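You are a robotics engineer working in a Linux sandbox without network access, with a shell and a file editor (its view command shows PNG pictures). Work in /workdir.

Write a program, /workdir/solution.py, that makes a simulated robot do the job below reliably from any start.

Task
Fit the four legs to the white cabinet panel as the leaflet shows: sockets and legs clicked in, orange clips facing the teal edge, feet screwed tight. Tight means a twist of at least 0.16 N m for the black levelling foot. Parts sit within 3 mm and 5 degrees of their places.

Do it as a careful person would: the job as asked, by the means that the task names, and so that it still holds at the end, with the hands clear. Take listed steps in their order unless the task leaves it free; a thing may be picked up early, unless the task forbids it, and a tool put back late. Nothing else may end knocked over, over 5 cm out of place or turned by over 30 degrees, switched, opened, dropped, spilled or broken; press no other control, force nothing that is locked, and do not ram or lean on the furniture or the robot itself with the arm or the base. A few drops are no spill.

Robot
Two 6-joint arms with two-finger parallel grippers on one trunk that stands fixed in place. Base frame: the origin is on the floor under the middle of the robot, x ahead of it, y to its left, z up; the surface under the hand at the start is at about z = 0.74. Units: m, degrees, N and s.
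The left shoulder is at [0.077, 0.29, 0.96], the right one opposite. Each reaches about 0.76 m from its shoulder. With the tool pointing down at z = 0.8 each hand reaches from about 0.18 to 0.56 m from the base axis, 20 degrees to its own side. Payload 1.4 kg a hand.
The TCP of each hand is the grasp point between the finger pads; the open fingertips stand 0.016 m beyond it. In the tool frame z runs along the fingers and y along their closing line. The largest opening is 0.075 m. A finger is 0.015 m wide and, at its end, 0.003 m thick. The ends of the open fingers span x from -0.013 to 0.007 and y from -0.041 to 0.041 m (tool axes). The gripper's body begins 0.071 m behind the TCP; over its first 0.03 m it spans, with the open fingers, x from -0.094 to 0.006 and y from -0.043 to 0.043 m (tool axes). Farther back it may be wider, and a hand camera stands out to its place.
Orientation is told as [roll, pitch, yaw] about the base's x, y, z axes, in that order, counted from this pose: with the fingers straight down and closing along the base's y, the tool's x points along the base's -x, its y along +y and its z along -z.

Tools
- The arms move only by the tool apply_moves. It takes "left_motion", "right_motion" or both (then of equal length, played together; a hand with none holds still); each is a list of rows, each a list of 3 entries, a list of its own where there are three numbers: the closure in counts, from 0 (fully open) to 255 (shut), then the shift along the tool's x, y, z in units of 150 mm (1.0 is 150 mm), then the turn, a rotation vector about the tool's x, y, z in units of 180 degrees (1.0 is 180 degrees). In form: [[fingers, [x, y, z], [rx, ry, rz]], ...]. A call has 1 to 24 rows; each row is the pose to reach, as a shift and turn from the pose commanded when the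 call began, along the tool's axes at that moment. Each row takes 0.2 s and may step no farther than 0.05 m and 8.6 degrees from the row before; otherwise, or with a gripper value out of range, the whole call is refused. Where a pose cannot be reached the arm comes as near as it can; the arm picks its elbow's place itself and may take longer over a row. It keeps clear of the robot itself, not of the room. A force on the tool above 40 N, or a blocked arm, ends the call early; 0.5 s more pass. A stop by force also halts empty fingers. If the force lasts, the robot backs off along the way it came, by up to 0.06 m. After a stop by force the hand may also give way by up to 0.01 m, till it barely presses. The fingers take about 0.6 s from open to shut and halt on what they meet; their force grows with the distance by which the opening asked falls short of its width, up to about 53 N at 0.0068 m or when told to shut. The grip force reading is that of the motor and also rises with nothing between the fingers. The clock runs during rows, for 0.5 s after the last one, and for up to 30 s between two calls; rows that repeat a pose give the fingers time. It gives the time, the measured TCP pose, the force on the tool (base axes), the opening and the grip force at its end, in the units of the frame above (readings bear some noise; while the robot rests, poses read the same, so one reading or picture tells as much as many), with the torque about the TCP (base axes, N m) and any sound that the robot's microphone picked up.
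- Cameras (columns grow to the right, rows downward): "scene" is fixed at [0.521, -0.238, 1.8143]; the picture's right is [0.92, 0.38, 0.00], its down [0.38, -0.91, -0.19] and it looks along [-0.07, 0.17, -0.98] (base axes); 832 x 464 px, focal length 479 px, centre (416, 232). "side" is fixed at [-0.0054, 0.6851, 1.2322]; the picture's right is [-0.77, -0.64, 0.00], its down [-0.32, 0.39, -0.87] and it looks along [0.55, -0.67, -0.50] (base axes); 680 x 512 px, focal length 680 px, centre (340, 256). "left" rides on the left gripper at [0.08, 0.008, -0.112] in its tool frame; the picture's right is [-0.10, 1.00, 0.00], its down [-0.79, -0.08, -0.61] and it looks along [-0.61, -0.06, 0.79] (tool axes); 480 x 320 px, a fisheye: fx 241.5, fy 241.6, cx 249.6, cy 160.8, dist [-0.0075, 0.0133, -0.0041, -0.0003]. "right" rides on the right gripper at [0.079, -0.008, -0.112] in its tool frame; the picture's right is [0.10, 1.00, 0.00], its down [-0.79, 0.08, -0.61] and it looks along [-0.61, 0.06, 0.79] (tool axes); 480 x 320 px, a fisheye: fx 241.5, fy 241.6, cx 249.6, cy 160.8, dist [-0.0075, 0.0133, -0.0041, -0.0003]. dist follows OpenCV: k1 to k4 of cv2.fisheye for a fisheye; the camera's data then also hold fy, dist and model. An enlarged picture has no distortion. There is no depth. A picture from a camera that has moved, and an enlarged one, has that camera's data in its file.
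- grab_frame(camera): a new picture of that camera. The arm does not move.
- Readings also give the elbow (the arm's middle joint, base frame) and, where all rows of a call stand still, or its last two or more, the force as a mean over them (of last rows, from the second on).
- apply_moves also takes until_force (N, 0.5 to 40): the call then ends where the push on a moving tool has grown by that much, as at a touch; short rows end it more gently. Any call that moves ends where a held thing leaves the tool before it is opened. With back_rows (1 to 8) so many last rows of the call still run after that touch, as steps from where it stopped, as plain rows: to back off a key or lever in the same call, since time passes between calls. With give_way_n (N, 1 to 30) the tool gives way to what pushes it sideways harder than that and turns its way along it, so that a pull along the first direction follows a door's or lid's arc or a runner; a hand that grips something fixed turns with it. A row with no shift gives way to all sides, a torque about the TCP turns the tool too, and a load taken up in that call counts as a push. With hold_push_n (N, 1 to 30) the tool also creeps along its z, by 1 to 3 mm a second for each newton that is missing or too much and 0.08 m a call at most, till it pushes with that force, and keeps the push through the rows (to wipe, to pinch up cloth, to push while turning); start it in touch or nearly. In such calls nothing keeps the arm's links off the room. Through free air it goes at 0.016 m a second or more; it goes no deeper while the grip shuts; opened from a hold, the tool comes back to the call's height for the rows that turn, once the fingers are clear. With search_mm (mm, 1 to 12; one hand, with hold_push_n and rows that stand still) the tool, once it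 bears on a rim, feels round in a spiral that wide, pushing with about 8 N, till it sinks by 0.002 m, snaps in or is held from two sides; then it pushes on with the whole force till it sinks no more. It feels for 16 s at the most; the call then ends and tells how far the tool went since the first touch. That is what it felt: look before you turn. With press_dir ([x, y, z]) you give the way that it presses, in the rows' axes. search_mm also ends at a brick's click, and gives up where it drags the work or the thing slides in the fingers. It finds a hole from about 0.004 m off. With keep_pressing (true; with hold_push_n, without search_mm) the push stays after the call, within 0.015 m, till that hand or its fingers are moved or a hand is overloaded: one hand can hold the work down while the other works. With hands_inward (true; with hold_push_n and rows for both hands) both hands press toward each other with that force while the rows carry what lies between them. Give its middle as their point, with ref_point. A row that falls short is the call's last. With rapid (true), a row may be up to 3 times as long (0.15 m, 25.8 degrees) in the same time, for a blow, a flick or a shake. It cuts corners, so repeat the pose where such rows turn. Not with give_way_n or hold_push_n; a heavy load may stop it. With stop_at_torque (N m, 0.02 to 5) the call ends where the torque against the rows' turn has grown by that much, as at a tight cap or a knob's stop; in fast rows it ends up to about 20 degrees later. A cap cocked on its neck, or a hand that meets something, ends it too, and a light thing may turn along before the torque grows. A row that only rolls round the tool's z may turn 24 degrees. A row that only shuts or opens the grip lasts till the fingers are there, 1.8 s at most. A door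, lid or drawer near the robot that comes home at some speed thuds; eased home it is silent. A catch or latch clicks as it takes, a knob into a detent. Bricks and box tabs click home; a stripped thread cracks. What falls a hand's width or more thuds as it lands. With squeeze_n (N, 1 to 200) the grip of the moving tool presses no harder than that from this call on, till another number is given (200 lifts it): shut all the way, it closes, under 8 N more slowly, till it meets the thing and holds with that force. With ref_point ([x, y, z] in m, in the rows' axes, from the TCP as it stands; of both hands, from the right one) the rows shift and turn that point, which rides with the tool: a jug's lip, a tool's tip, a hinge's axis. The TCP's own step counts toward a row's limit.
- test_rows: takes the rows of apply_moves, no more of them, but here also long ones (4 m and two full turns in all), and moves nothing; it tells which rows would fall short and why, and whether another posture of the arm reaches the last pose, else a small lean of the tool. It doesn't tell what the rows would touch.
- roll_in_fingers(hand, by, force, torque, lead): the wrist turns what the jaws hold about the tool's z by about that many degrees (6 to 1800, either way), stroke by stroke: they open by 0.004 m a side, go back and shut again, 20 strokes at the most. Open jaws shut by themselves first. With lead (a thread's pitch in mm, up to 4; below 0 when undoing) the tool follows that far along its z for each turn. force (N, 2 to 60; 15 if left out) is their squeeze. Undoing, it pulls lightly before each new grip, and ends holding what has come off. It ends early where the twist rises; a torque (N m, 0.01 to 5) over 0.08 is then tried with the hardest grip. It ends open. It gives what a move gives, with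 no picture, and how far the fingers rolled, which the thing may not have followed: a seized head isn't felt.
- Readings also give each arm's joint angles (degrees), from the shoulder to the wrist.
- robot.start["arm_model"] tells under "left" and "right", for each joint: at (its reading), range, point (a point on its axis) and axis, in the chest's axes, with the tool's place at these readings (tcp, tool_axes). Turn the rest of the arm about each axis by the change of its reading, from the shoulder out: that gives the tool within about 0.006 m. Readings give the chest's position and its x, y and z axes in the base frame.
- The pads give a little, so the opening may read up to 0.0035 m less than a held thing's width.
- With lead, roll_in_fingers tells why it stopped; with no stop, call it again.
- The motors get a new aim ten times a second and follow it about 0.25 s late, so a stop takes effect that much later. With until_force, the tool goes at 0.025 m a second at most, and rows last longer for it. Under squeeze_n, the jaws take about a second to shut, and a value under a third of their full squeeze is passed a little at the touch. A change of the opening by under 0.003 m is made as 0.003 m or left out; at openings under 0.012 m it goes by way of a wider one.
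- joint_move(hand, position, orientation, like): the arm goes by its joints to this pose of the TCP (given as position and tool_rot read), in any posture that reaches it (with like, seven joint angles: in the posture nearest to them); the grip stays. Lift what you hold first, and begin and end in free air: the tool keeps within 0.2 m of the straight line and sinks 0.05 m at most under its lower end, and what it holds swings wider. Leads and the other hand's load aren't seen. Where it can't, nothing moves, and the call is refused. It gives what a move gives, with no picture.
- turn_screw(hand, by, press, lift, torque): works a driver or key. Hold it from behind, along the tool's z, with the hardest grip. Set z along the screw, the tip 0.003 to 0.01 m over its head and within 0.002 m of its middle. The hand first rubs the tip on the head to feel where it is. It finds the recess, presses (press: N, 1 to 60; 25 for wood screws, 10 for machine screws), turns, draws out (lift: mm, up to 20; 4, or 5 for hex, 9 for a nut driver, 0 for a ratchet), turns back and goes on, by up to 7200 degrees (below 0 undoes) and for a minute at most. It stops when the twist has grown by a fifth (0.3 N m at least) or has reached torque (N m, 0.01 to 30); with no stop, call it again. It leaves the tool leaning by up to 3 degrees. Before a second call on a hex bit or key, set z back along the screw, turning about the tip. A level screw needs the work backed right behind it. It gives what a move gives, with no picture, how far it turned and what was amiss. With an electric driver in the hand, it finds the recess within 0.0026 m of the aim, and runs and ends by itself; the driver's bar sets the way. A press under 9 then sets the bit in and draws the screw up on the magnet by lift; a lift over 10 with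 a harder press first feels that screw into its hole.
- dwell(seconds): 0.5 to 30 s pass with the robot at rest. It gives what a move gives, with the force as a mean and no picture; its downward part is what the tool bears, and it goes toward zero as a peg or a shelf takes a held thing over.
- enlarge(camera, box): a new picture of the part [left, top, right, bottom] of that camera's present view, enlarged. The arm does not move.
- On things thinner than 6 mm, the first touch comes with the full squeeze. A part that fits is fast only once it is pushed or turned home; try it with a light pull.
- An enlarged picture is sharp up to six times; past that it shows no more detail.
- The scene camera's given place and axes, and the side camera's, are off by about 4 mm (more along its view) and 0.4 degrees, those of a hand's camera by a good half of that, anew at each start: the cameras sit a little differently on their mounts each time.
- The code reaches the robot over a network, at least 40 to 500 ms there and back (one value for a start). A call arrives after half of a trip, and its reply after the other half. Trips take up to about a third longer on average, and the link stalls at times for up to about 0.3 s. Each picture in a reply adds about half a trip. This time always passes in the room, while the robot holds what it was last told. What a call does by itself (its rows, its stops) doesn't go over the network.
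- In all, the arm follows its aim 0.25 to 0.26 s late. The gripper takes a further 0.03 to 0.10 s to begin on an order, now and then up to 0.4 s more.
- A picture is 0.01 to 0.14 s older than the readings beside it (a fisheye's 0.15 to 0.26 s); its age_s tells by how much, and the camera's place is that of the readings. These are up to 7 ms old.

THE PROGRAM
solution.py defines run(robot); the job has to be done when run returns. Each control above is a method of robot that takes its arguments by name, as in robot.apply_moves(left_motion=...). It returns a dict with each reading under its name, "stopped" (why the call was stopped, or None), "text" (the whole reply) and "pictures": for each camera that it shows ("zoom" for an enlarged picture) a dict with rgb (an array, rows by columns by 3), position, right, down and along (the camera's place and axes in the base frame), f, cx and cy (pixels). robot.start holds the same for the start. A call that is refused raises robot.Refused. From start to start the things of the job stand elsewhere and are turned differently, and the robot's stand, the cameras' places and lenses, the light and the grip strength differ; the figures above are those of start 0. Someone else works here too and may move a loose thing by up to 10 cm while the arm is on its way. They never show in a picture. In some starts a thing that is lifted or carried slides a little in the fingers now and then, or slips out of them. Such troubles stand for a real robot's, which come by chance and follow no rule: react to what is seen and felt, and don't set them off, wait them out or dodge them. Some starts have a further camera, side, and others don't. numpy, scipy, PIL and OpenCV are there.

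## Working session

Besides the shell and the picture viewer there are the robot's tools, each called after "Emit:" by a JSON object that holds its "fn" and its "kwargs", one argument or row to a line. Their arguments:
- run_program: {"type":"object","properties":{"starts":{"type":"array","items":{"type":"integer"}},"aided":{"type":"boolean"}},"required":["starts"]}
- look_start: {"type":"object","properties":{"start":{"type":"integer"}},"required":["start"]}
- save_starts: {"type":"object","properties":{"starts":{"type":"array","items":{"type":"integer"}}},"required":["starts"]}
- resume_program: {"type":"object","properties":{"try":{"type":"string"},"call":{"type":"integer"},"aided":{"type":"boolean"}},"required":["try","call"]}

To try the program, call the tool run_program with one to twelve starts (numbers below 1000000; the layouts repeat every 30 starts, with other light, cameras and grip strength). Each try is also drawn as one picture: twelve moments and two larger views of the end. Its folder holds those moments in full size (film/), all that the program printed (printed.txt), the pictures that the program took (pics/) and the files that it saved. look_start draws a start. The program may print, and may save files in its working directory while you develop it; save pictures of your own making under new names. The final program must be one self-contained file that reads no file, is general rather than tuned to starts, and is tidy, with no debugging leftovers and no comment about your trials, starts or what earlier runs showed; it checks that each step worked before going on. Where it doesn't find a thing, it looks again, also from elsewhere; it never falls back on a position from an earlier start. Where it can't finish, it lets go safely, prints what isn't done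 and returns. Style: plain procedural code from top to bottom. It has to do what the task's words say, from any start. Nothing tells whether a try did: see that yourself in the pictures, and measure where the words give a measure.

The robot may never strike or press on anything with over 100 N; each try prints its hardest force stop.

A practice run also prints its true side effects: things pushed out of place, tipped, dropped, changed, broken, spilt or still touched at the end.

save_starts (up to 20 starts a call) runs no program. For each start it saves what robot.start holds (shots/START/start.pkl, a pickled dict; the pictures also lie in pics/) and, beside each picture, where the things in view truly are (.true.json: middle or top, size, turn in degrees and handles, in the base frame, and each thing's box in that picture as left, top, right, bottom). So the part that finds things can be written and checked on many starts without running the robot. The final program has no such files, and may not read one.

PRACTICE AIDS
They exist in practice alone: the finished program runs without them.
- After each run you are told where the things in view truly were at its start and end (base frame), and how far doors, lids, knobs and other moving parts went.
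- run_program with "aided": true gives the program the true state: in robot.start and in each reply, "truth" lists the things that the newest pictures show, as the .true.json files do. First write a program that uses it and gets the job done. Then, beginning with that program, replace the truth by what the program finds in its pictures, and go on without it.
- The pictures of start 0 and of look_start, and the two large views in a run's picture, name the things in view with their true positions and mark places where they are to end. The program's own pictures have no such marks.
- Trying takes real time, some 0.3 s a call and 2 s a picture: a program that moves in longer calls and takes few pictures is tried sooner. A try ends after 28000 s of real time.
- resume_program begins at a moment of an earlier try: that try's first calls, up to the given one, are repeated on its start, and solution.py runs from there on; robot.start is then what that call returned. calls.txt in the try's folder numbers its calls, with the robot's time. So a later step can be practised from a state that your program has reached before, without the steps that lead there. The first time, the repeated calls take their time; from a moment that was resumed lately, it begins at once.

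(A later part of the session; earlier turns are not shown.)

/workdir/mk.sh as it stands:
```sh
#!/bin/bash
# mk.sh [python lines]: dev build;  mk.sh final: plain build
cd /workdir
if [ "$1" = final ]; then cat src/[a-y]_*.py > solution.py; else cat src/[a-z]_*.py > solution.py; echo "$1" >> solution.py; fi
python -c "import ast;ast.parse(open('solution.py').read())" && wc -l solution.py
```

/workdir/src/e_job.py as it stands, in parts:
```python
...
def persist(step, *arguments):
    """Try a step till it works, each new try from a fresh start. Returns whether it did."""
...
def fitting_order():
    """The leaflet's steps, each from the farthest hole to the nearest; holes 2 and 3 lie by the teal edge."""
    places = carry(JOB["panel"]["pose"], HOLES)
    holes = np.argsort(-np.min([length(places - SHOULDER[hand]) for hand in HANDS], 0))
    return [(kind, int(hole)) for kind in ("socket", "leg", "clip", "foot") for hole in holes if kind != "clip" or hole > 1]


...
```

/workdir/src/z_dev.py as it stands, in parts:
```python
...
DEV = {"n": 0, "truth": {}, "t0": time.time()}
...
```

```bash
cd /workdir && cat src/d_plan.py
```

```text
# ---------------------------------------------------------------- keeping clear

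# Balls that stand for a part in the hand: x, y, z, radius.
PART_BALLS = {
    "socket": [(0, 0, 0.02, 0.028)],
    "leg": [(0, 0, z, 0.018) for z in (0.012, 0.037, 0.063, 0.088)],
    "clip": [(0, 0, 0.008, 0.023), (0.036, -0.015, 0.008, 0.012), (0.036, 0.015, 0.008, 0.012)],
    "foot": [(0, 0, 0.02, 0.028)],
}
# Balls along the arm: the link, then x, y, z, radius.
ARM_BALLS = np.array([(2, 0, 0, 0.1, 0.045), (2, 0, 0, 0.18, 0.042), (3, 0, 0, 0, 0.042), (4, 0, 0, 0, 0.04),
                      (4, -0.036, 0, 0, 0.032), (5, 0, 0, 0.04, 0.035)])


def hand_balls(gap):
    """Balls that fill the gripper and its camera: x, y, z in the tool frame, radius, and the room it should have."""
    balls = []
    for count, z in enumerate((0.0145, 0.006, -0.006, -0.02, -0.036, -0.05), 2):
        radius = np.interp(z, (-0.055, 0.016), (0.011, 0.0015))
        front = np.interp(z, (-0.052, 0.016), (-0.094, -0.007))
        balls += [(x, side * (gap / 2 + radius), z, radius, 0.0042 - 0.08 * z)
                  for x in np.linspace(front + 1.4 * radius, 0.006 - radius, count) for side in (-1, 1)]
    balls += [(x, y, -0.077, 0.016, 0.009) for x in (-0.08, -0.056, -0.032, -0.008) for y in (-0.029, 0, 0.029)]
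    balls += [(x, y, -0.1, 0.016, 0.011) for x in (-0.08, -0.044, -0.008) for y in (-0.029, 0.029)]
    balls += [(x, 0, -0.125, 0.013, 0.01) for x in (0.01, 0.033, 0.056)]
    camera = carry(shift(0.086, 0, -0.117) @ spin("y", -38 * DEG), box_corners((-0.008, -0.016, -0.008, 0.008, 0.016, 0.008)))
    return np.array(balls + [(*corner, 0.006, 0.009) for corner in camera])


def obstacles(without=None):
    return [thing for thing in JOB["fixtures"] + JOB["loose"] + JOB["fitted"] + [JOB["panel"]] if thing is not without]


def distance_to(things, points):
    """How far each point is from the nearest of the things, up to 0.1 m."""
    flat = points.reshape(-1, 3)
    nearest = np.full(len(flat), 0.1)
    for thing in things:
        hull = carry(thing["pose"], hull_points(thing["kind"]))
        near = np.arange(len(flat))
        for axis in (2, 1, 0):
            values = flat[near, axis]
            near = near[(values > hull[:, axis].min() - 0.07) & (values < hull[:, axis].max() + 0.07)]
        if len(near):
            nearest[near] = np.minimum(nearest[near], distance(thing["kind"], carry(inverse(thing["pose"]), flat[near])))
    return nearest.reshape(points.shape[:-1])


def clearances(hand, q, balls, things):
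    """For each row of motor angles, the room round each of these balls and of the arm's, and what it should be."""
    frames = true_links(hand, q)
    points = [carry(frames[:, 6], balls[:, :3])] + [carry(frames[:, int(ball[0])], ball[1:4])[:, None]
                                                    for ball in ARM_BALLS]
    room = distance_to(things, np.concatenate(points, 1))
    for link, size in ((1, UPPER_ARM), (2, FOREARM)):
        local = carry(inverse(frames[:, link]), points[0])
        local[..., 2] -= np.clip(local[..., 2], 0, size)
        room[:, :len(balls)] = np.minimum(room[:, :len(balls)], length(local) - 0.042)
    return room - np.append(balls[:, 3], ARM_BALLS[:, 4]), np.append(balls[:, 4], [0.012] * len(ARM_BALLS))


def rate(hand, tools, gap, things, ways=((0, 0),), costs=0.0):
    """Add to the costs of tool poses for tight places and joints; inf rules a pose out.

    Each pose is tried raised and drawn back along the fingers by each pair of lengths in ways.
    """
    flat = tools.reshape(-1, 4, 4)
    worst = np.where(np.isfinite(costs) & (tools[..., 2, 2] < 0.2), 0, np.inf).ravel()
    for up, back in ways:
        alive = np.flatnonzero(np.isfinite(worst))
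        q = motor_angles(hand, shift(z=up) @ flat[alive] @ shift(z=-back))
        worst[alive[slack(q) < 0]] = np.inf
        alive, q = alive[slack(q) >= 0], q[slack(q) >= 0]
        room, wanted = clearances(hand, q, hand_balls(gap), things)
        ease = (room / wanted).min(1)
        cost = 6 * np.maximum(1.3 - ease, 0) ** 2 + 2 * np.maximum(1 - slack(q) / (12 * DEG), 0) ** 2
        worst[alive] = np.maximum(worst[alive], np.where((room > 0.4 * wanted - 0.0008).all(1), cost, np.inf))
    return costs + worst.reshape(tools.shape[:-2])


def route(hand, start, goal, gap, held, margin=0.025):
    """Waypoints from start to goal (motor angles) that keep the margin from all things, or None."""
    balls, things = hand_balls(gap), obstacles()
    if held:
        extra = np.array(PART_BALLS[held["kind"]])
        balls = np.vstack([balls, np.c_[carry(held["grip"], extra[:, :3]), extra[:, 3], extra[:, 3]]])
    ends = np.array([start, goal])
    at_ends = clearances(hand, ends, balls, things)[0].min(1)

    def is_clear(q):
        moved = vector_of((inverse(links(hand, ends)[:, None, 6]) @ links(hand, q)[:, 6]).reshape(-1, 4, 4))
        away = (length(moved[:, :3]) + 0.1 * length(moved[:, 3:])).reshape(2, -1)
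        need = np.minimum((at_ends[:, None] - 0.002 + 0.15 * away).min(0), margin)
        return clearances(hand, q, balls, things)[0].min(1) > need

    known = {}

    def is_open(first, second):
        key = first.tobytes() + second.tobytes()
        if key not in known:
            known[key] = is_clear(np.linspace(first, second, int(np.abs(second - first).max() / 0.04) + 4)[1:-1]).all()
        return known[key]

    if is_open(start, goal):
        return [goal]
    vias = [start + share * (goal - start) - (0, back, fold, 0, 0, 0) for share in (0, 0.15, 0.5, 0.85, 1)
            for back in (0.12, 0.25, 0.45, 0.7) for fold in (-0.25, 0, 0.15)]
    vias = np.vstack([vias, ends.repeat(40, 0) + JOB["chance"].normal((0, -0.2, 0, 0, 0, 0), 0.2, (80, 6))])
    vias = vias[slack(vias) > 0]
    vias = vias[is_clear(vias)]
    weights = np.array([1, 1, 1, 0.5, 0.4, 0.25])
    lengths = length((vias - start) * weights)[:, None] + length((vias[:, None] - vias) * weights) + length(
        (vias - goal) * weights) - 0.15 * np.eye(len(vias))
    for first, second in zip(*np.unravel_index(np.argsort(lengths, axis=None), lengths.shape)):
        way = [start, vias[first], vias[second], goal]
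        if all(is_open(way[k], way[k + 1]) for k in (0, 2, 1)):
            return way[1:]
        if len(known) > 400:
            break
    return None


# ---------------------------------------------------------------- choosing grips

WIDTH = {"socket": 0.044, "leg": 0.032, "clip": 0.044, "foot": 0.0556}
OPENING = {"socket": 0.060, "leg": 0.041, "clip": 0.060, "foot": 0.072}
# Heights of a part's lower end over the panel: where it meets its hole or leg, and where it then comes to rest.
RIM = {"socket": 0.0, "leg": 0.028, "clip": 0.105, "foot": 0.105}
SEAT = {"socket": -0.012, "leg": 0.005, "clip": 0.028, "foot": 0.096}
HOVER, LIFT, DRAG = 0.045, 0.018, 0.065


def grips(kind, awkward=False):
    """Tool poses in a part's frame, by the turn about its axis and the style of grip, and what each costs.

    A style is a tilt from the axis, a height on it, and how far the tool stays short of it.
    """
    styles = []
    for tilt in np.arange(-90, 91, 3.75 if awkward and kind != "leg" else 7.5) * DEG:
        tip = 0.008 * np.cos(tilt) + 0.007 * abs(np.sin(tilt))
        height, short = {"socket": (0.02 + tip, 0.008), "clip": (0.004 + tip, 0.008), "foot": (0.029, 0.004),
                         "leg": (0.078, 0.007)}[kind]
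        styles.append((tilt, height, short, 0 if kind == "leg" else 0.6 * tilt**2))
        if awkward and kind != "leg" and abs(tilt) > 30 * DEG:
            styles.append((tilt, height, 0.013, 2 + 0.6 * tilt**2))
    if awkward and kind == "leg":
        styles += [(side * tilt * DEG, height, short, 300 * (short - 0.007) + 1) for side in (-1, 1)
                   for tilt in range(45, 150, 15) for height in (0.015, 0.05, 0.085) for short in (0.007, 0.011, 0.0145)]
    tilt, height, short, costs = np.array(styles).T
    azimuth = np.arange(0, 360, 7.5 if awkward else 10)[:, None] * DEG
    tools = shift(z=height) @ spin("z", azimuth) @ pointing(0, tilt) @ shift(z=-short)
    balls = hand_balls(WIDTH[kind] + 0.005)
    tried = tools if kind == "clip" else tools[:1]
    fits = (distance(kind, carry(tried, balls[:, :3])) - balls[:, 3]).min(-1) > 0.0015
    return tools, np.where(fits, costs, np.inf) + 0 * azimuth


def seat(kind, hole):
    return JOB["panel"]["pose"] @ shift(*HOLES[hole]) @ shift(z=SEAT[kind])


def strain(hand, tools, force):
    """The cost of pressing down with that force, by how far the soft joints have to be wound up.

    The robot refuses an aim that lies in its own body, even if the hand never gets there.
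    """
    wound = motor_angles(hand, tools, -force * UP)
    cost = (np.abs(wound - motor_angles(hand, tools)).max(-1) / (13 * DEG)) ** 4
    body = [thing for thing in JOB["fixtures"] if thing["kind"] in ("beam", "mast", "shoulder")]
    room = clearances(hand, wound.reshape(-1, 6), hand_balls(0.04)[-35:], body)[0].min(1).reshape(cost.shape)
    return np.where((slack(wound) > -2 * DEG) & (room > 0.015), np.minimum(cost, 4), 5)


def placing_costs(hand, kind, hole, tools, costs=0.0):
    """The costs of putting a part in at this hole, for tool poses given in its frame."""
    tools, top = seat(kind, hole) @ tools, RIM[kind] - SEAT[kind] + 0.03
    ways = [(up, 0) for up in np.linspace(0, top, int(top / 0.03) + 2)]
    costs = rate(hand, tools, OPENING[kind], obstacles(), ways, costs)
    return costs + (strain(hand, tools, 24) if kind == "socket" else 1 - tools[..., 2, 2] ** 2)


def picking_costs(hand, part, tools, costs=0.0):
    """The costs of taking a part up or putting it down, for tool poses given in its frame."""
    tools, gap, things = part["pose"] @ tools, OPENING[part["kind"]], obstacles(part)
    costs = np.where(tools[..., 2, 2] < -0.4, costs, np.inf)
    costs = rate(hand, tools, gap, things + [part], ((0, 0), (0, 0.02), (0, HOVER)), costs)
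    return np.maximum(costs, rate(hand, tools, gap, things, ((LIFT, 0), (LIFT, 0.03)), usable(costs)))


def usable(costs):
    return np.where(np.isinf(costs), np.inf, 0.0)


def turned_freely(kind, costs):
    """A round part may be put down with any turn about its axis."""
    return costs if kind == "clip" else costs.min(0)


def tilt_of(pose):
    return np.arccos(np.clip(pose[2, 2], -1, 1)) / DEG


def free_spots(part):
    """The part in poses in which it could be put down for a new grip, at the roomiest spots near the arms."""
    kind = part["kind"]
    points = np.stack(np.meshgrid(np.arange(0.26, 0.62, 0.02), np.arange(-0.5, 0.5, 0.02), TABLE + 0.02), -1)
    points = points.reshape(-1, 3)[on_table(points.reshape(-1, 3), 0.07)]
    on_panel = np.abs(carry(inverse(JOB["panel"]["pose"]), points)[:, :2] / (0.06, 0.09)).max(1) < 1
    things = [thing for thing in obstacles(part) if thing["kind"] not in ("table", "panel")]
    room = np.where(on_panel, distance_to(things, points + 0.02 * UP), distance_to(things + [JOB["panel"]], points))
    merits = np.where(room > (0.058 if kind == "leg" else 0.046), np.minimum(room, 0.07), -np.inf)
    merits -= 0.05 * length(points[:, :2] - (0.38, 0)) + JOB["chance"].uniform(0, 0.005, len(points))
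    spots = []
    while np.isfinite(merits.max()) and len(spots) < 6:
        spots.append(points[merits.argmax()])
        merits[length(points - spots[-1]) < 0.08] = -np.inf
    tilts = (90,) if kind == "leg" else [tilt for tilt in RESTS[kind] if tilt == 0 or 60 < tilt < tilt_of(part["pose"]) + 20]
    return [{"kind": kind, "pose": resting(kind, spot, tilt, azimuth * DEG)} for spot in spots for tilt in tilts
            for azimuth in (range(0, 360, 45) if tilt or kind == "clip" else [0])]


def best_of(costs):
    """The least of the costs, with a little chance in it so that a second try goes another way, and its index."""
    costs = costs + JOB["chance"].uniform(0, 0.02 + 0.3 * JOB["setbacks"], costs.shape)
    return costs.min(), np.unravel_index(costs.argmin(), costs.shape)


def misses_at(part):
    """How often a part has been missed at this place."""
    return sum(length(middle(part["kind"], part["pose"]) - point) < 0.02 for point in JOB["misses"])


def pick_options(parts, awkward):
    """Each hand on each of the parts, with the costs of its grips; doubtful parts cost more."""
    options = []
    for part in parts:
        doubt = 3 * misses_at(part) + 2 * (part.get("merit", 99) < 30)
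        options += [(hand, part, picking_costs(hand, part, *grips(part["kind"], awkward)) + doubt) for hand in HANDS]
    return [option for option in options if np.isfinite(option[2]).any()]


def staging_plans(options, placing):
    """Plans to put one of the parts down where a better grip can be had; placing holds the costs from then on."""
    plans = []
    for hand in HANDS:
        mine = [option for option in options if option[0] == hand]
        if not mine:
            continue
        kind = mine[0][1]["kind"]
        (tools, costs), (plain_tools, plain_costs) = grips(kind, True), grips(kind)
        easiest = turned_freely(kind, np.min([option[2] for option in mine], 0))
        for spot in free_spots(mine[0][1]):
            worthwhile = (np.abs((spot["pose"] @ tools)[..., 2, 1]) < 0.1) & (easiest < easiest.min() + 4)
            putting = turned_freely(kind, picking_costs(hand, spot, tools, np.where(worthwhile, 0, np.inf)))
            if np.isfinite(putting).any():
                onward = min(picking_costs(other, spot, plain_tools, plain_costs + placing[other]).min() for other in HANDS)
                onward = 4 + min(onward, 30 + tilt_of(spot["pose"]) / 10)
                plans += [{"cost": best_of(picking + putting + onward)[0], "hand": hand, "part": part, "tools": tools,
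                           "costs": costs + putting, "spot": spot} for _, part, picking in mine]
    return plans


def drag_plans(part):
    """Plans to pull a part out of an awkward place with the shut fingertips."""
    kind, chance, count = part["kind"], JOB["chance"], 60000
    centre, things = middle(kind, part["pose"]), obstacles(part)
    if tilt_of(part["pose"]) < 60 and kind in ("leg", "foot"):
        return []
    tips = carry(part["pose"], chance.uniform((-0.03, -0.03, 0), (0.03, 0.03, HEIGHT[kind]), (count, 3)))
    tools = shift(*tips.T) @ pointing(chance.uniform(0, 2 * np.pi, count), chance.uniform(0, 65 * DEG, count)) @ spin(
        "z", chance.uniform(0, 2 * np.pi, count)) @ shift(z=-0.016)
    toward = np.arctan2(-0.5 * centre[1], 0.42 - centre[0])
    swerve = chance.uniform(-70, 70, count) * DEG
    ways = spin("z", toward + swerve)[:, :3, 0]

    def apart(tools, moved, balls):
        points = carry(inverse(part["pose"]) @ shift(*moved.T) @ tools, balls[:, :3])
        return (distance(kind, points) - balls[:, 3]).min(1)

    fingertips = hand_balls(0)[:10]
    bites = np.min([apart(tools, step * ways, fingertips) for step in (0.008, 0.012, 0.016, 0.02, 0.024)], 0)
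    keep = (bites < -0.003) & (apart(tools, 0 * ways, fingertips) > 0.001) & (tips[:, 2] < centre[2] + 0.006)
    tools, ways, costs = tools[keep], ways[keep], swerve[keep] ** 2 + 150 * (tips[keep, 2] - TABLE)
    costs[np.min([apart(tools @ shift(z=-back), 0 * ways, hand_balls(0)) for back in (0, 0.01, 0.02)], 0) < 0] = np.inf
    for step in (0.03, DRAG):
        costs += 100 * np.maximum(0.03 - distance_to([t for t in things if t["kind"] != "table"], centre + step * ways), 0)
    plans = []
    for hand in HANDS:
        total = rate(hand, tools, 0, things, ((0, 0), (0, HOVER)), costs)
        total = np.maximum(total, rate(hand, shift(*(DRAG * ways).T) @ tools, 0, things, ((0, 0), (0.03, 0)),
                                       costs + usable(total)))
        if np.isfinite(total).any():
            cost, index = best_of(total)
            plans.append({"cost": 12 + cost, "hand": hand, "part": part, "tool": tools[index], "way": ways[index]})
    return plans


def choose(kind, hole):
    """The best plan for getting a part of this kind to the hole, or at least nearer to it."""
    parts, plans, placing = [part for part in JOB["loose"] if part["kind"] == kind], [], {}

    def least():
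        return min((plan["cost"] for plan in plans), default=np.inf)

    for awkward in (False, True):
        if least() < 7:
            break
        tools, costs = grips(kind, awkward)
        options = pick_options(parts, awkward)
        if awkward and kind == "leg":
            break
        placing[awkward] = {hand: turned_freely(kind, placing_costs(hand, kind, hole, tools, usable(costs)))
                            for hand in HANDS}
        for hand, part, picking in options:
            way = length(part["pose"][:2, 3] - seat(kind, hole)[:2, 3])
            plans.append({"cost": best_of(picking + placing[awkward][hand] + way)[0], "hand": hand, "part": part,
                          "tools": tools, "costs": costs + placing[awkward][hand]})
    if least() > 7:
        plans += staging_plans(options, placing[False])
    if least() > 14:
        plans += [plan for part in parts for plan in drag_plans(part)]
    if np.isinf(least()):
        raise Setback(f"no {kind} can be reached")
    return min(plans, key=lambda plan: plan["cost"])
```

```bash
cd /workdir && cat src/z_dev.py && cat exp1.py && cat lg.sh && ls && ls runs 2>/dev/null | tail -20
```

```text
# ================================================================ development only
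import pickle, time, os, traceback
from PIL import Image
DEV = {"n": 0, "truth": {}, "t0": time.time()}
NAMES = {'socket': 'black leg socket', 'leg': 'grey cabinet leg', 'clip': 'orange plinth clip', 'foot': 'black levelling foot', 'panel': 'white cabinet panel'}
np.set_printoptions(precision=1, suppress=True, linewidth=200)
def log(*a):
    open("log.txt", "a").write(f"{DEV['n']} " + " ".join(str(x) for x in a) + "\n")
def hook(name):
    def deco(f):
        old = globals()[name]
        globals()[name] = lambda *a, **k: f(old, *a, **k)
    return deco
@hook("ask")
def _(old, control, **k):
    r = old(control, **k); DEV["n"] += 1
    if control == "dwell": log("   dwell")
    if "truth" in r and r.get("pictures"): DEV["truth"] = r["truth"]
    extra = [f"{a}: {v}" for a, v in r.items() if not a.startswith(('left_', 'right_', 'chest', 'time', 'text', 'truth', 'pictures', 'stopped', 'stops', 'taken')) and 'joints allow' not in a and 'times; it' not in a]
    if extra or r.get("stopped"): log("   !", r.get("stopped") or "", extra or "")
    return r
def near_truth(kind, point):
    T = [t for t in DEV["truth"] if t["name"] == NAMES[kind]]
    return min(T, key=lambda t: length(np.array(t["centre"]) - point)) if T else None
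def centre_of(part):
    return middle(part["kind"], part["pose"]) if part["kind"] != "clip" else carry(part["pose"], (0.009, 0, 0.008))
def versus(part):
    t = near_truth(part["kind"], centre_of(part))
    if not t: return ""
    return f"err{(centre_of(part) - t['centre'] - DEV.get('off', 0)) * 1000} tilt {tilt_of(part['pose']):.0f}/{t.get('tilt')}" + (
        f" head {wrap(heading(part['pose']) - (t['yaw'] - 90) * DEG) / DEG:.1f}" if part["kind"] == "clip" else "")
def keep(view, name, things):
    im = np.ascontiguousarray(view["rgb"].astype(np.uint8))
    if "open" in view: im[view["open"] < 0.5, 2] = 160
    for t in things:
        if t["kind"] in HEIGHT:
            for p in visible_edges(view, t["kind"], t["pose"], 0.002)[1]: cv2.circle(im, (int(p[0]), int(p[1])), 1, (0, 255, 0), -1)
    Image.fromarray(im).save(f"z_{DEV['n']:04d}_{name}.jpg", quality=88)
    if name != "survey":
        v = {k: x for k, x in view.items() if k not in ("grey", "panel", "clip")}; v["rgb"] = v["rgb"].astype(np.uint8); v["open"] = v["open"].astype(np.uint8)
        pickle.dump((v, things, DEV["truth"], state()), open(f"z_{DEV['n']:04d}_{name}.pkl", "wb"))
def state():
    return {"JOB": {k: v for k, v in JOB.items() if k not in ("robot", "readings")}, "ARM": ARM, "off": DEV.get("off", 0), "n": DEV["n"],
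            "readings": {k: v for k, v in JOB["readings"].items() if k not in ("pictures", "truth", "text")}}
@hook("hand_view")
def _(old, *a):
    DEV["view"] = old(*a); return DEV["view"]
@hook("sharp_scene")
def _(old, *a):
    DEV["whole_truth"] = DEV["truth"]; DEV["view"] = old(*a); return DEV["view"]
@hook("fit")
def _(old, *a):
    r = old(*a); DEV.setdefault("fits", []).append(r); return r
@hook("survey")
def _(old):
    old(); DEV["truth"] = DEV["whole_truth"]; pickle.dump((DEV["truth"], state()), open(f"s_{DEV['n']:04d}.pkl", "wb"))
    t = near_truth("panel", 0)
    if t: DEV["off"] = (carry(JOB["panel"]["pose"], (0.003, 0, 0)) - t["centre"]) * (1, 1, 0)
    log("survey", "".join(sorted(p["kind"][0] for p in JOB["loose"])), "panel", JOB["panel"]["pose"][:2, 3] * 1000, round(heading(JOB["panel"]["pose"]) / DEG, 1), "off", DEV.get("off", 0) * 1000)
    keep(DEV["view"], "survey", JOB["loose"] + JOB["fitted"] + [JOB["panel"]])
@hook("solve_errors")
def _(old, hand, sights):
    r = old(hand, sights); DEV["cal"] = r; return r
@hook("calibrate")
def _(old, hand):
    try: old(hand)
    finally: log("calibrate", hand, DEV.get("cal", 0) * 1000)
@hook("match")
def _(old, *a):
    DEV["match"] = old(*a); return DEV["match"]
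@hook("look_at")
def _(old, hand, part):
    before = dict(part)
    try: old(hand, part)
    finally:
        m = DEV["match"]; log("  look_at", f"share {m['share']:.2f} found {m['outline']:.0f} moved", (centre_of(m) - centre_of(before)) * 1000, f"{np.arccos(np.clip(m['pose'][:3,2]@before['pose'][:3,2],-1,1))/DEG:.0f}deg", versus(m)); keep(DEV["view"], "at", [m])
@hook("look_in_hand")
def _(old, hand, *a):
    before = held_part(hand); DEV["fits"] = []; r = old(hand, *a); m = min(DEV["fits"], key=lambda f: np.abs(f["pose"] - held_part(hand)["pose"]).sum()); R = tool_pose(hand)[:3, :3]
    log("  in_hand", f"share {m['share']:.2f} found {m['outline']:.0f} moved", R.T @ (centre_of(m) - centre_of(before)) * 1000, R.T @ vector_of(m["pose"] @ inverse(before["pose"]))[3:] / DEG, versus(m))
    keep(DEV["view"], "hand", [m]); return r
@hook("look_at_hole")
def _(old, hand, hole, *a):
    DEV["fits"] = []
    try: return old(hand, hole, *a)
    finally:
        m = DEV["fits"][0]; d = carry(m["pose"], HOLES[hole]) - carry(JOB["panel"]["pose"], HOLES[hole])
        log("  at_hole", f"share {m['share']:.2f} found {m['outline']:.0f} moved", d * 1000, vector_of(m["pose"] @ inverse(JOB["panel"]["pose"]))[3:] / DEG,
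            *[f"| {p['kind']} {p['share']:.2f} {p['outline']:.0f} top {(carry(inverse(m['pose']), carry(p['pose'], HEIGHT[p['kind']] * UP)) - HOLES[hole] - (SEAT[p['kind']] + HEIGHT[p['kind']]) * UP) * 1000} tilt {tilt_of(inverse(m['pose']) @ p['pose']):.1f}" for p in DEV["fits"][1:]])
        keep(DEV["view"], "hole", DEV["fits"][1:] + [m])
@hook("choose")
def _(old, kind, hole):
    p = old(kind, hole); log(" plan", p["hand"], f"{p['cost']:.1f}", middle(kind, p["part"]["pose"]) * 1000, f"tilt {tilt_of(p['part']['pose']):.0f}", "drag" if "way" in p else f"stage {p['spot']['pose'][:2,3]*1000}" if "spot" in p else ""); return p
@hook("steer")
def _(old, hand, tool, *a):
    n = DEV["n"]; old(hand, tool, *a)
    if DEV.get("verbose"): log("    steer", DEV["n"] - n, (tool_pose(hand)[:3, 3] - tool[:3, 3]) * 1000, f"{apart(tool_pose(hand), tool)[1] / DEG:.1f}deg lag", (ARM[hand]["aim"] - read_angles(hand)) / DEG)
@hook("set_fingers")
def _(old, hand, gap):
    n = DEV["n"]; old(hand, gap)
    if gap == 0 and DEV["n"] > n and gap_of(hand) > 0.002 and not DEV.get("screwing"): log("  shut", gap_of(hand), f"tilt {np.arccos(-tool_pose(hand)[2,2])/DEG:.0f}")
@hook("enters")
def _(old, hand, tool):
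    r = old(hand, tool); log("  enters", r, (tool_pose(hand)[:3, 3] - tool[:3, 3]) * 1000, f"tilt {np.arccos(-tool[2,2])/DEG:.0f}"); return r
@hook("sinks")
def _(old, hand, tool, snaps):
    r = old(hand, tool, snaps); log("  sinks", r, (tool_pose(hand)[:3, 3] - tool[:3, 3]) * 1000); return r
@hook("look_at_clip")
def _(old, hand, clip):
    DEV["fits"] = []
    try: return old(hand, clip)
    finally:
        m = max(DEV["fits"][1:] or DEV["fits"], key=lambda f: f["merit"]); P = DEV["fits"][0]
        log("  at_clip", f"panel {P['share']:.2f} {P['outline']} clip {m['share']:.2f} {m['outline']} askew {heading(inverse(P['pose']) @ m['pose']) / DEG:.1f}", (carry(inverse(P["pose"]), m["pose"][:3, 3]) - HOLES[clip["hole"]]) * 1000, versus(m))
        keep(DEV["view"], "clip", [m, P])
@hook("parts_in")
def _(old, view, known):
    r = old(view, known)
    if "on_camera" in view: log("  search", [(p["kind"], (middle(p["kind"], p["pose"]) * 1000).round().tolist(), round(p["share"], 2)) for p in r]); keep(view, "search", r)
    return r
@hook("pushing")
def _(old, hand, tool, *forces):
    log("   push", max(forces), (tool_pose(hand)[:3, 3] - tool[:3, 3]) * 1000); return old(hand, tool, *forces)
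@hook("drive")
def _(old, hand, *a, **k):
    start = tool_pose(hand); r = old(hand, *a, **k)
    if "stop_at_torque" in k: log("   stroke", f"{-vector_of(tool_pose(hand) @ inverse(start))[5] / DEG:.0f}", "z", round(tool_pose(hand)[2, 3] * 1000, 1), "T", reading(hand, "torque")[2], "F", reading(hand, "wrist_force"))
    return r
@hook("screw_tight")
def _(old, foot):
    DEV["screwing"] = True
    try: old(foot)
    finally: DEV["screwing"] = False; log("  turned", round(foot.get("turned", 0) / DEG))
@hook("persist")
def _(old, step, *a):
    def logged(*a):
        log("STEP", a, "t", round(time.time() - DEV["t0"]))
        pickle.dump(state(), open(f"state_{DEV['n']:04d}.pkl", "wb"))
        if DEV["n"] >= DEV.get("stop", 1e9): raise KeyboardInterrupt
        step(*a)
    return old(logged, *a)
def print(*a):
    log("PRINT", *a); tb = traceback.format_exc().strip().split("\n")
    if len(tb) > 2: log("      via", " > ".join(l.split(" in ")[-1] for l in tb if l.strip().startswith("File") and l.split(" in ")[-1] not in ("_", "<lambda>", "logged")))
    import builtins; builtins.print(DEV["n"], *a)
@hook("run")
def _(old, robot):
    try:
        if not DEV.get("resume"): return old(robot)
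        S = pickle.load(open(DEV["resume"], "rb")); S = S[-1] if isinstance(S, tuple) else S; JOB.update(S["JOB"], robot=robot, readings=S["readings"]); ARM.update(S["ARM"]); [a.setdefault("haven", None) for a in ARM.values()]; [p.setdefault("doubts", 0) for p in JOB["fitted"]]; DEV.update(off=S["off"], n=S["n"])
        if DEV.get("survey"): survey()
        if "script" in DEV: return DEV["script"]()
        todo = [s for s in fitting_order() if not any((p["kind"], p["hole"]) == s and p.get("fast") for p in JOB["fitted"])]
        while todo and persist(fit_part, *todo[0]): todo.pop(0)
        persist(survey)
    except KeyboardInterrupt: pass
    finally: log("END t", round(time.time() - DEV["t0"]))
def script():
    S=state()
    for trial,(lower,squeeze) in enumerate([(0,200),(0,20),(0.002,200),(0.002,20)]):
        part=min([p for p in JOB['loose'] if p['kind']=='clip'],key=lambda p:p['pose'][1,3])
        plan=choose('clip',2); hand=plan['hand']; tools,costs=plan['tools'],plan['costs']
        cost,index=best_of(picking_costs(hand,part,tools,costs))
        travel(hand,part['pose']@tools[index]@shift(z=-HOVER),0.06); look_at(hand,part)
        tool=shift(z=-lower)@part['pose']@tools[index]
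        steer(hand, tool @ shift(z=-0.02), 0.002); steer(hand, tool, 0.0015)
        log('TRIAL',lower,squeeze,'index',index,'miss',(tool_pose(hand)[:3,3]-tool[:3,3])*1000)
        def snap(name):
            v=hand_view(hand,outline(part)+tool_pose(hand)[:3,3]-tool[:3,3],25); hide(v,[]); Image.fromarray(v['rgb'].astype(np.uint8)).save(f'e_{trial}_{name}.jpg')
            t=near_truth('clip',tool[:3,3]); log('   ',name,gap_of(hand),reading(hand,'gripper_force'),np.array(t['centre'])*1000,t['yaw'],t.get('tilt'))
        snap('a')
        ARM[hand]['fingers']=255; drive(hand,[ARM[hand]['aim']],rest=6,squeeze_n=squeeze); snap('b')
        try:
            steer(hand, shift(z=0.012) @ tool, 0.007); snap('c'); ask('dwell',seconds=3); snap('d')
            steer(hand, tool, 0.003)
        except Setback as e: log(e)
        set_fingers(hand,0.06); steer(hand,tool@shift(z=-HOVER)); look_at(hand,part)
DEV.update(resume="/workdir/runs/029_start0/state_0486.pkl", script=script)
#!/bin/bash
# lg.sh run [from] [to]
grep -v "   push\|dwell" /workdir/runs/$1/log.txt | awk -v a=${2:-0} -v b=${3:-99999} '$1>=a && $1<=b' | sed 's/the commanded pose is now the measured one//; s/  */ /g; s/\[ /[/g' | cut -c1-170
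dev_base.py
ed.py
errmodel.py
exp.py
exp1.py
kin_test.py
lagan.py
lg.sh
lib0.py
mk.sh
mk_layouts.py
mk_layouts2.py
offl.py
pics
plansim.py
pnp0.py
rs.py
runs
sheet.py
shots
solution.py
src
start0
t1.py
t10.py
t11.py
t12.py
t13.py
t14.py
t15.py
t16.py
t17.py
t2.py
t3.py
t4.py
t5.py
t6.py
t7.py
t8.py
t9.py
truth.py
v
019_start35
019_start43
019_start44
019_start49
019_start50
019_start53
019_start59
020_start0
021_start0
022_start0
023_start0
024_start0
025_start0
026_start0
027_start0
027_start3
027_start4
028_start0
029_start0
030_start0
```

```bash
cd /workdir && cat src/c_vision.py
```

```text
# ---------------------------------------------------------------- fitting shapes to pictures

def tones(view, kind):
    """Three images: one that is higher on this kind of thing than around it, the brightness, and their scale."""
    key = kind if kind in ("panel", "clip") else "grey"
    if key not in view:
        rgb = cv2.GaussianBlur(view["rgb"], (0, 0), 0.6)
        mix = {"panel": (0.3, 0, 0.7), "clip": (1.6, -2.4, 0), "grey": (-2.5, 0, 1.6)}[key]
        view[key] = rgb @ np.float32(mix), rgb.sum(2), cv2.blur(rgb.mean(2), (7, 7)) + 25
    return view[key]


def hide(view, things):
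    """Leave out of later fits the parts of the picture that these things cover."""
    outlines = view["hidden"] + [project(view, carry(thing["pose"], hull_points(thing["kind"]) * 1.04))
                                 for thing in things if carry(inverse(view["pose"]), thing["pose"][:3, 3])[2] > 0.05]
    mask = np.zeros(view["rgb"].shape[:2], np.uint8)
    for outline in outlines:
        cv2.fillConvexPoly(mask, cv2.convexHull(np.clip(outline, -3000, 3000).astype(np.int32)), 1)
    view["open"] = 1 - cv2.dilate(mask, np.ones((5, 5))).astype(np.float32)
    view["open"][[0, 1, -2, -1]] = view["open"][:, [0, 1, -2, -1]] = 0


def pixel_size(view, point):
    return length(point - view["pose"][:3, 3]) / view["f"]


def visible_edges(view, kind, pose, spacing):
    """Edge points in view, their pixels, the normals there (outward on the outline) and which are outline."""
    eye = carry(inverse(pose), view["pose"][:3, 3])
    points, ways = map(np.concatenate, edges(kind, eye, spacing))
    rays = unit(points - eye)
    across = np.cross(rays, ways)
    keep, across = length(across) > 0.2, unit(across)
    outer = np.ones(len(points), bool)
    if kind != "panel":
        def free(offset):
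            return np.isinf(first_hit(kind, eye, unit(points + offset * across - eye)))
        near = 3.5 * pixel_size(view, pose[:3, 3])
        ahead, behind = free(0.0001), free(-0.0002)
        outer = ahead != behind
        keep &= (first_hit(kind, eye, rays) > length(points - eye) - 0.0005) & (outer | ~(free(near) | free(-near)))
        across[behind] *= -1
    world = carry(pose, points[keep])
    pixels = project(view, world)
    normals = unit(project(view, carry(pose, (points + 1e-4 * ways)[keep])) - pixels)[:, ::-1] * (1, -1)
    outward = project(view, carry(pose, (points + 1e-4 * across)[keep])) - pixels
    normals *= np.sign((normals * outward).sum(1))[:, None]
    shown = carry(inverse(view["pose"]), world)[:, 2] > 0.03
    return world[shown], pixels[shown], normals[shown], outer[keep][shown]


def edge_steps(view, kind, pixels, normals, outer, half):
    """The step in tone across each edge point, at several places of each.

    A grey part may be lighter or darker than what lies behind it, unless that is known to be the table.
    """
    tone, light = (sample(image, pixels - half * normals[:, None]) - sample(image, pixels + half * normals[:, None])
                   for image in tones(view, kind)[:2])
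    if kind not in ("panel", "clip"):
        plain = on_table(on_ray(view, pixels.mean(1), TABLE), 0.004) & view.get("plain", True)
        tone = np.where(plain[:, None], tone, np.hypot(tone, 0.25 * light))
    return np.where(outer[:, None], tone, np.abs(light)) * sample(view["open"], pixels)


def rough_match(view, kind, pose, reach):
    """Slide a thing level within reach to where the picture bears it out best. Returns the pose and its merit."""
    _, pixels, normals, outer = visible_edges(view, kind, pose, 0.005)
    if len(pixels) < 8:
        return pose, 0.0
    step = max(0.002, reach / 17)
    grid = np.arange(-reach, reach + 1e-6, step)
    slides = np.stack(np.meshgrid(grid, grid, [0.0]), -1).reshape(-1, 3)
    centre = middle(kind, pose)
    moved = pixels[:, None] + project(view, centre + slides) - project(view, centre)
    steps = edge_steps(view, kind, moved, normals, outer, max(0.8 * step / pixel_size(view, centre), 1.3))
    merits = (np.clip(steps / sample(tones(view, kind)[2], moved) / 0.35, -0.3, 1) - 0.3).sum(0)
    return shift(*slides[merits.argmax()]) @ pose, merits.max()


def fit(view, kind, pose, spread, reaches, axes=np.eye(3)):
    """Refine a pose on the picture's edges, searching ever nearer (reaches, in m).

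    The spread tells how far it may be off in shift and turn, along these axes. Returns the pose, the
    share of the visible outline that was found, how many points that outline has, and a merit.
    """
    centre = middle(kind, pose)
    size, frame = pixel_size(view, centre), shift(*centre)
    frame[:3, :3] = axes
    start, change, prior = inverse(frame) @ pose, np.zeros(6), np.diag(1 / np.square(spread))
    result = {"kind": kind, "pose": pose, "share": 0.0, "outline": 0, "merit": -99.0}
    for reach in reaches:
        reach = max(reach / size, 2.0)
        points, pixels, normals, outer = visible_edges(view, kind, pose, 0.004 if kind == "panel" else 0.002)
        if len(points) < 8:
            return result
        offsets = np.arange(-np.ceil(reach), np.ceil(reach) + 0.1, 0.5)
        places = pixels[:, None] + offsets[:, None] * normals[:, None]
        steps = np.maximum(edge_steps(view, kind, places, normals, outer, 1.0), 0)
        best = (np.sqrt(steps) * np.exp(-0.5 * (offsets / reach) ** 2)).argmax(1)
        around = np.clip(best[:, None] + np.arange(-3, 4), 0, len(offsets) - 1)
        peaks = np.take_along_axis(steps, around, 1)
        strength = peaks.max(1) / sample(tones(view, kind)[2], pixels[:, None])[:, 0]
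        peaks = np.maximum(peaks - 0.5 * peaks.max(1, keepdims=True), 0) + 1e-9
        misses = (peaks * offsets[around]).sum(1) / peaks.sum(1)
        shown = sample(view["open"], pixels[:, None])[:, 0] > 0.99
        trust = np.clip(strength / 0.12 - 0.5, 0, 1) * np.where(outer, 1, 0.3) * shown
        slopes = np.stack([((project(view, points + 1e-5 * axis) - pixels) * normals).sum(1) / 1e-5
                           for axis in axes.T], 1)
        slopes = np.hstack([slopes, np.cross(carry(inverse(frame), points) - change[:3], slopes)])
        step = np.zeros(6)
        for scale in (reach, reach / 2, reach / 3, reach / 4):
            weights = trust / (scale**2 + (misses - slopes @ step) ** 2)
            information = slopes.T * weights @ slopes / 3
            step = np.linalg.solve(information + prior, slopes.T * weights @ misses / 3 - prior @ change)
        change = change + step
        pose = frame @ pose_of(change) @ start
        found = trust * (np.abs(misses - slopes @ step) < max(0.0007 / size, 1.4))
    outline = max((outer & shown).sum(), 1)
    merit = (found[outer].sum() - 0.5 * outline + (found / 0.3 - 0.45)[~outer & shown].sum() * 0.5)
    return {"kind": kind, "pose": pose, "share": found[outer].sum() / outline, "outline": outline, "merit": merit}


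# ---------------------------------------------------------------- finding things

def support(point):
    """The height of what lies under a point: the panel, a rack or the table."""
    for thing in JOB["fixtures"] + [JOB["panel"]]:
        local = carry(inverse(thing["pose"]), point) * (1, 1, 0)
        if thing["kind"] in ("panel", "rack") and distance(thing["kind"], local) <= 0:
            return thing["pose"][2, 3], thing["kind"]
    return TABLE, "table"


def resting(kind, point, tilt, azimuth):
    """The pose of a part that rests at that tilt with its middle over the point."""
    pose = spin("z", azimuth) @ spin("y", tilt * DEG) @ shift(z=-HEIGHT[kind] / 2)
    height, under = support(point)
    sunk = 0.012 if (kind, tilt, under) == ("socket", 0, "rack") else 0
    return shift(point[0], point[1], height - sunk - carry(pose, hull_points(kind))[:, 2].min()) @ pose


def on_ray(view, pixels, z):
    """The points at height z that show at these pixels."""
    rays = np.insert((pixels - view["centre"]) / view["f"], 2, 1, -1) @ view["pose"][:3, :3].T
    return view["pose"][:3, 3] + rays * (z - view["pose"][2, 3]) / np.minimum(rays[..., 2:], -1e-3)


def thread_first(view, leg):
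    """Turn a leg's pose end for end if the ridges show on its other end."""
    eye = carry(inverse(leg), view["pose"][:3, 3])
    around, z = np.meshgrid(np.arctan2(eye[1], eye[0]) + np.linspace(-0.8, 0.8, 7), np.linspace(0.003, 0.031, 57),
                            indexing="ij")
    ridges = []
    for offset in (0, 0.066):
        pixels = project(view, carry(leg, np.stack([0.0155 * np.cos(around), 0.0155 * np.sin(around), z + offset], -1)))
        shades = np.diff(sample(tones(view, "leg")[1], pixels)) * sample(view["open"], pixels)[:, 1:]
        ridges.append(np.abs(shades @ (np.hanning(56) * np.exp(2j * np.pi * z[0, 1:] / 0.004))).mean())
    return leg @ shift(z=0.1) @ spin("y", np.pi) if ridges[0] > ridges[1] else leg


def match(view, kind, point, reach, guesses=()):
    """The best fit of a part of this kind near the point, resting in any way or posed as guessed."""
    trials = []
    for tilt in RESTS[kind]:
        turns = 24 if kind == "clip" else 1 if tilt % 180 == 0 else 18 if kind == "leg" else 12
        for azimuth in np.arange(turns) * (np.pi if kind == "leg" else 2 * np.pi) / turns:
            height = middle(kind, resting(kind, point, tilt, azimuth))[2]
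            pose = resting(kind, on_ray(view, project(view, point), height), tilt, azimuth)
            trials.append((*rough_match(view, kind, pose, reach), tilt))
    trials.sort(key=lambda trial: -trial[1])
    tilts = [trial[2] for trial in trials]
    spread, reaches = (0.005, 0.005, 0.0015, 0.06, 0.06, 0.2), (0.004, 0.003, 0.002, 0.001, 0.001)
    parts = [fit(view, kind, rough_match(view, kind, pose, reach)[0], spread, reaches) for pose in guesses]
    for rank, (pose, _, tilt) in enumerate(trials):
        if rank < 2 or tilts.index(tilt) == rank and rank < 16:
            parts.append(fit(view, kind, pose, spread, reaches))
            parts[-1]["merit"] -= 18 * (tilt == 180)
    part = max(parts, key=lambda part: part["merit"])
    if kind == "leg":
        part["pose"] = thread_first(view, part["pose"])
    return part


def blobs(view, mask, smallest, largest):
    """Points on the table where the mask is thickest, within these radii."""
    depth = cv2.distanceTransform(mask.astype(np.uint8), cv2.DIST_L2, 5)
    points = []
    while len(points) < 60:
        row, column = np.unravel_index(depth.argmax(), depth.shape)
        point = on_ray(view, np.array([column, row]) + 0.5, TABLE + 0.018)
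        radius = depth[row, column]
        if radius < max(smallest / pixel_size(view, point), 2):
            break
        if radius * pixel_size(view, point) < largest:
            points.append(point)
        cv2.circle(depth, (int(column), int(row)), int(1.6 * radius) + 1, 0, -1)
    return points


def is_seen(part):
    return part["share"] > 0.55 and part["share"] * part["outline"] > 45


def covers(thing, point):
    local = carry(inverse(thing["pose"]), point)
    return distance(thing["kind"], local) < 0.006 or thing["kind"] in RESTS and length(local - HEIGHT[thing["kind"]] / 2 * UP) < 0.025


def parts_in(view, known):
    """The loose parts in a picture, beside the things known already."""
    hide(view, known)
    red, green, blue = cv2.split(np.log(cv2.GaussianBlur(view["rgb"], (0, 0), 1.2) + 10))
    pixels = np.stack(np.meshgrid(*map(np.arange, red.shape[::-1])), -1)
    table = on_table(on_ray(view, pixels, TABLE + 0.018), -0.005) & (view["open"] > 0)
    if table.sum() < 2000:
        return []
    wood = np.percentile((red - blue)[table], 65)
    is_wood = table & (np.abs(red - blue - wood) < 0.1)
    darkness = np.median(red[is_wood]) - red
    grey = (wood - red + blue + 0.25 * np.clip(darkness - 0.5, 0, 1) > 0.28) & (darkness > -0.1) & (green - red < 0.2)
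    orange = (table & (red - green > np.median((red - green)[is_wood]) + 0.26)).astype(np.uint8)
    for contour in cv2.findContours(orange, cv2.RETR_EXTERNAL, cv2.CHAIN_APPROX_SIMPLE)[0]:
        cv2.fillConvexPoly(orange, cv2.convexHull(contour), 1)
    found = []
    for kinds, mask, smallest in ((("clip",), orange, 0.008), (("socket", "foot", "leg"), grey & table, 0.012)):
        for point in blobs(view, mask, smallest, 0.036):
            if any(covers(part, point) for part in found):
                continue
            part = max((match(view, kind, point, 0.034 if kind == "leg" else 0.014) for kind in kinds),
                       key=lambda part: part["merit"])
            point = middle(part["kind"], part["pose"])
            if is_seen(part) and on_table(point, 0) and not any(covers(other, point) for other in found + known):
                found.append(part)
    return found


def find_board(view, likeness, corners, xs, ys, turns):
    """Where a flat thing with these corners stands out most among the places given: contrast and pose."""
    points, ways = map(np.concatenate, lines([(corners[k - 1], corners[k]) for k in range(4)], 0.03))
    inward = corners.mean(0) - points
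    inward = 0.008 * unit(inward - ways * (inward * ways).sum(1, keepdims=True))
    x, y = (grid.ravel() for grid in np.meshgrid(xs, ys))
    best = (-1.0, None)
    for turn in turns * DEG:
        poses = shift(x, y) @ spin("z", turn)
        inner, outer = (project(view, carry(poses, points + side * inward)) for side in (1, -1))
        steps = np.clip(sample(likeness, inner) - sample(likeness, outer), -0.2, 0.4) * within(view, outer)
        if steps.mean(1).max() > best[0]:
            best = steps.mean(1).max(), poses[steps.mean(1).argmax()]
    return best


def top_corners(kind):
    return box_corners(BOXES[kind][0])[[1, 3, 7, 5]]


def find_panel(view):
    """Find the white panel anywhere before the robot, and which of its long edges is the teal one."""
    corners = top_corners("panel") + PANEL_TOP * UP
    contrast, pose = find_board(view, np.log(tones(view, "panel")[0] + 25), corners, np.arange(0.25, 0.75, 0.008),
                                np.arange(-0.3, 0.3, 0.008), np.arange(0, 180, 4))
    pose = shift(z=PANEL_TOP) @ pose
    label = np.stack(np.meshgrid(np.linspace(0.095, 0.125, 9), np.linspace(-0.04, 0.04, 15), 0.0), -1)[:, :, 0]
    teal = [np.diff(np.log(sample(view["rgb"], project(view, carry(pose, label * (side, 1, 1)))) + 10))[..., 0].mean()
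            for side in (1, -1)]
    move_panel(pose @ spin("z", np.pi * (teal[1] > teal[0])))
    hide(view, JOB["fitted"])
    panel = fit(view, "panel", JOB["panel"]["pose"], (0.01, 0.01, 0.01, 0.003, 0.003, 0.1),
                (0.012, 0.008, 0.005, 0.003, 0.002, 0.001))
    if panel["share"] < 0.6 or abs(teal[1] - teal[0]) < 0.05:
        raise Setback("the panel is not to be seen")
    move_panel(panel["pose"])


def move_panel(pose):
    """Take this as the panel's pose, set level, with all that is fitted to it."""
    pose = shift(pose[0, 3], pose[1, 3], PANEL_TOP) @ spin("z", heading(pose))
    change = pose @ inverse(JOB["panel"]["pose"])
    for thing in JOB["fitted"] + [JOB["panel"]]:
        thing["pose"] = change @ thing["pose"]


def find_table(view):
    """The x of the table's front edge and the y of its left and right edges; it is darker beyond them."""
    x, y = JOB["panel"]["pose"][:2, 3]
    xs, ys = np.arange(x + 0.2, 0.12, -0.002), np.arange(y - 0.52, y + 0.52, 0.002)
    pixels = project(view, np.stack(np.meshgrid(xs, ys, TABLE, indexing="ij"), -1)[:, :, 0])
    green = np.ma.array(np.log(sample(view["rgb"], pixels)[..., 1] + 10), mask=sample(view["open"], pixels) < 0.99)

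    def drops(image):
        steps = np.ma.sort(image[:, :-9] - np.ma.maximum(image[:, 3:-6], image[:, 9:]), 0)
        usual = steps[steps.count(0) * 7 // 10, np.arange(steps.shape[1])].filled(0)
        return np.pad(np.clip(usual, 0, 0.3) * (steps.count(0) > 40), (1, 8))

    span = round(TABLE_WIDTH / 0.002)
    right = np.argmax(drops(green[:200])[span:] + drops(green[:200, ::-1])[::-1][:-span])
    fronts = drops(green[:, right:right + span].T) * (xs < x - 0.13)
    return max(xs[np.argmax(np.append(fronts[:-1] > 0.14, True))], 0.16), ys[right + span], ys[right]


def on_table(point, inset):
    front, left, right = JOB["table"]
    return (point[..., 0] > front + inset) & (point[..., 0] < 0.9) & (
        point[..., 1] < left - inset) & (point[..., 1] > right + inset)


def find_fixtures(view):
    """The racks, the leaflet, the table, the cabinet along its right edge, and the robot's own trunk."""
    x, y = JOB["panel"]["pose"][:2, 3]
    fixtures = []
    red, green, blue = cv2.split(np.log(cv2.GaussianBlur(view["rgb"], (0, 0), 1.5) + 10))
    for side in (-1, 1):
        contrast, pose = find_board(view, green - blue, top_corners("rack") + (TABLE + 0.016) * UP,
                                    x + np.arange(-0.2, 0.2, 0.005), y + side * np.arange(0.14, 0.36, 0.005),
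                                    np.arange(0, 180, 4))
        if contrast > 0.2:
            fixtures.append({"kind": "rack", "pose": shift(z=TABLE + 0.016) @ pose})
    lean = shift(z=TABLE) @ spin("y", -60 * DEG)
    paper = cv2.morphologyEx(blue - red + 0.3 * blue, cv2.MORPH_CLOSE, np.ones((5, 5)))
    contrast, pose = find_board(view, paper, carry(lean, top_corners("leaflet")), x + np.arange(0.12, 0.42, 0.006),
                                y + np.arange(-0.25, 0.25, 0.008), np.arange(-24, 25, 2))
    fixtures.append({"kind": "leaflet", "pose": pose @ lean})
    hide(view, fixtures + [JOB["panel"]])
    JOB["table"] = find_table(view)
    places = [("table", TABLE * UP), ("cabinet", (0, JOB["table"][2], TABLE)), ("beam", 0 * UP), ("mast", 0 * UP)]
    places += [("shoulder", SHOULDER[hand]) for hand in HANDS]
    return fixtures + [{"kind": kind, "pose": shift(*place)} for kind, place in places]


def sharp_scene(whole):
    """The scene camera's picture, pieced together from enlarged ones where the work lies."""
    size = np.array(whole["rgb"].shape[1::-1])
    zoom = min((whole["pose"][2, 3] - TABLE) / whole["f"] / 0.001, 6)
    view = {"rgb": cv2.resize(whole["rgb"], None, fx=zoom, fy=zoom), "pose": whole["pose"], "f": whole["f"] * zoom,
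            "centre": whole["centre"] * zoom, "hidden": []}
    points = np.stack(np.meshgrid(np.arange(0.1, 0.9, 0.02), np.arange(-0.7, 0.7, 0.02), TABLE), -1).reshape(-1, 3)
    pixels = project(whole, points[on_table(points, -0.06)])
    pixels, tile = pixels[within(whole, pixels)], size / zoom
    low, high = pixels.min(0), pixels.max(0)
    starts = [np.linspace(first, max(last - span, first), int((last - first) / span) + 1)
              for first, last, span in zip(low, high, tile)]
    for corner in np.stack(np.meshgrid(*starts), -1).reshape(-1, 2):
        if ((pixels > corner) & (pixels < corner + tile)).all(1).any():
            paste(view, scene_view([*corner, *np.minimum(corner + tile, size)]))
    return view


def paste(view, piece):
    scale = view["f"] / piece["f"]
    offset = view["centre"] - 0.5 - scale * (piece["centre"] - 0.5)
    cv2.warpAffine(piece["rgb"], np.c_[scale * np.eye(2), offset], view["rgb"].shape[1::-1], view["rgb"],
                   borderMode=cv2.BORDER_TRANSPARENT)
```

View /workdir/start0/pics/000_scene.png

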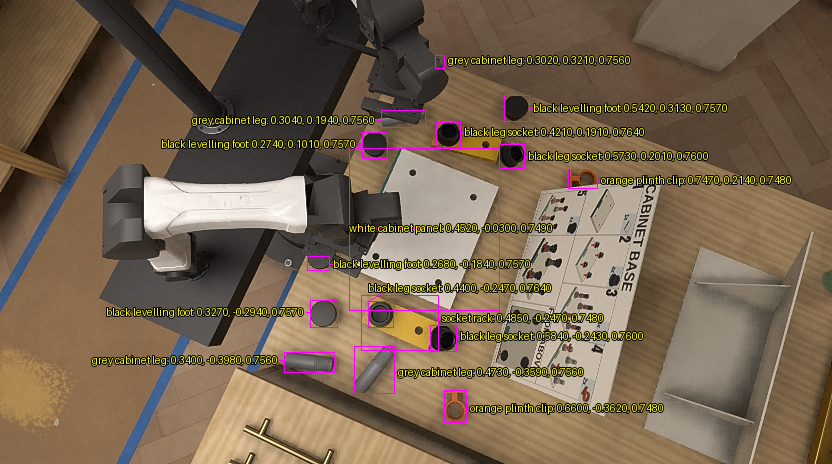

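```bash
cd /workdir && ls runs/029_start0/state_* && cat > exp2.py <<'EOF'
def script():
    for kind, hole in fitting_order():
        if kind == 'foot':
            persist(fit_part, kind, hole)
            break
    persist(survey)
DEV.update(resume="/workdir/runs/029_start0/state_0593.pkl", script=script)
EOF
./mk.sh "$(cat exp2.py)"
```

```text
runs/029_start0/state_0410.pkl
runs/029_start0/state_0447.pkl
runs/029_start0/state_0486.pkl
runs/029_start0/state_0513.pkl
runs/029_start0/state_0537.pkl
runs/029_start0/state_0593.pkl
runs/029_start0/state_0690.pkl
runs/029_start0/state_0750.pkl
1963 solution.py
```

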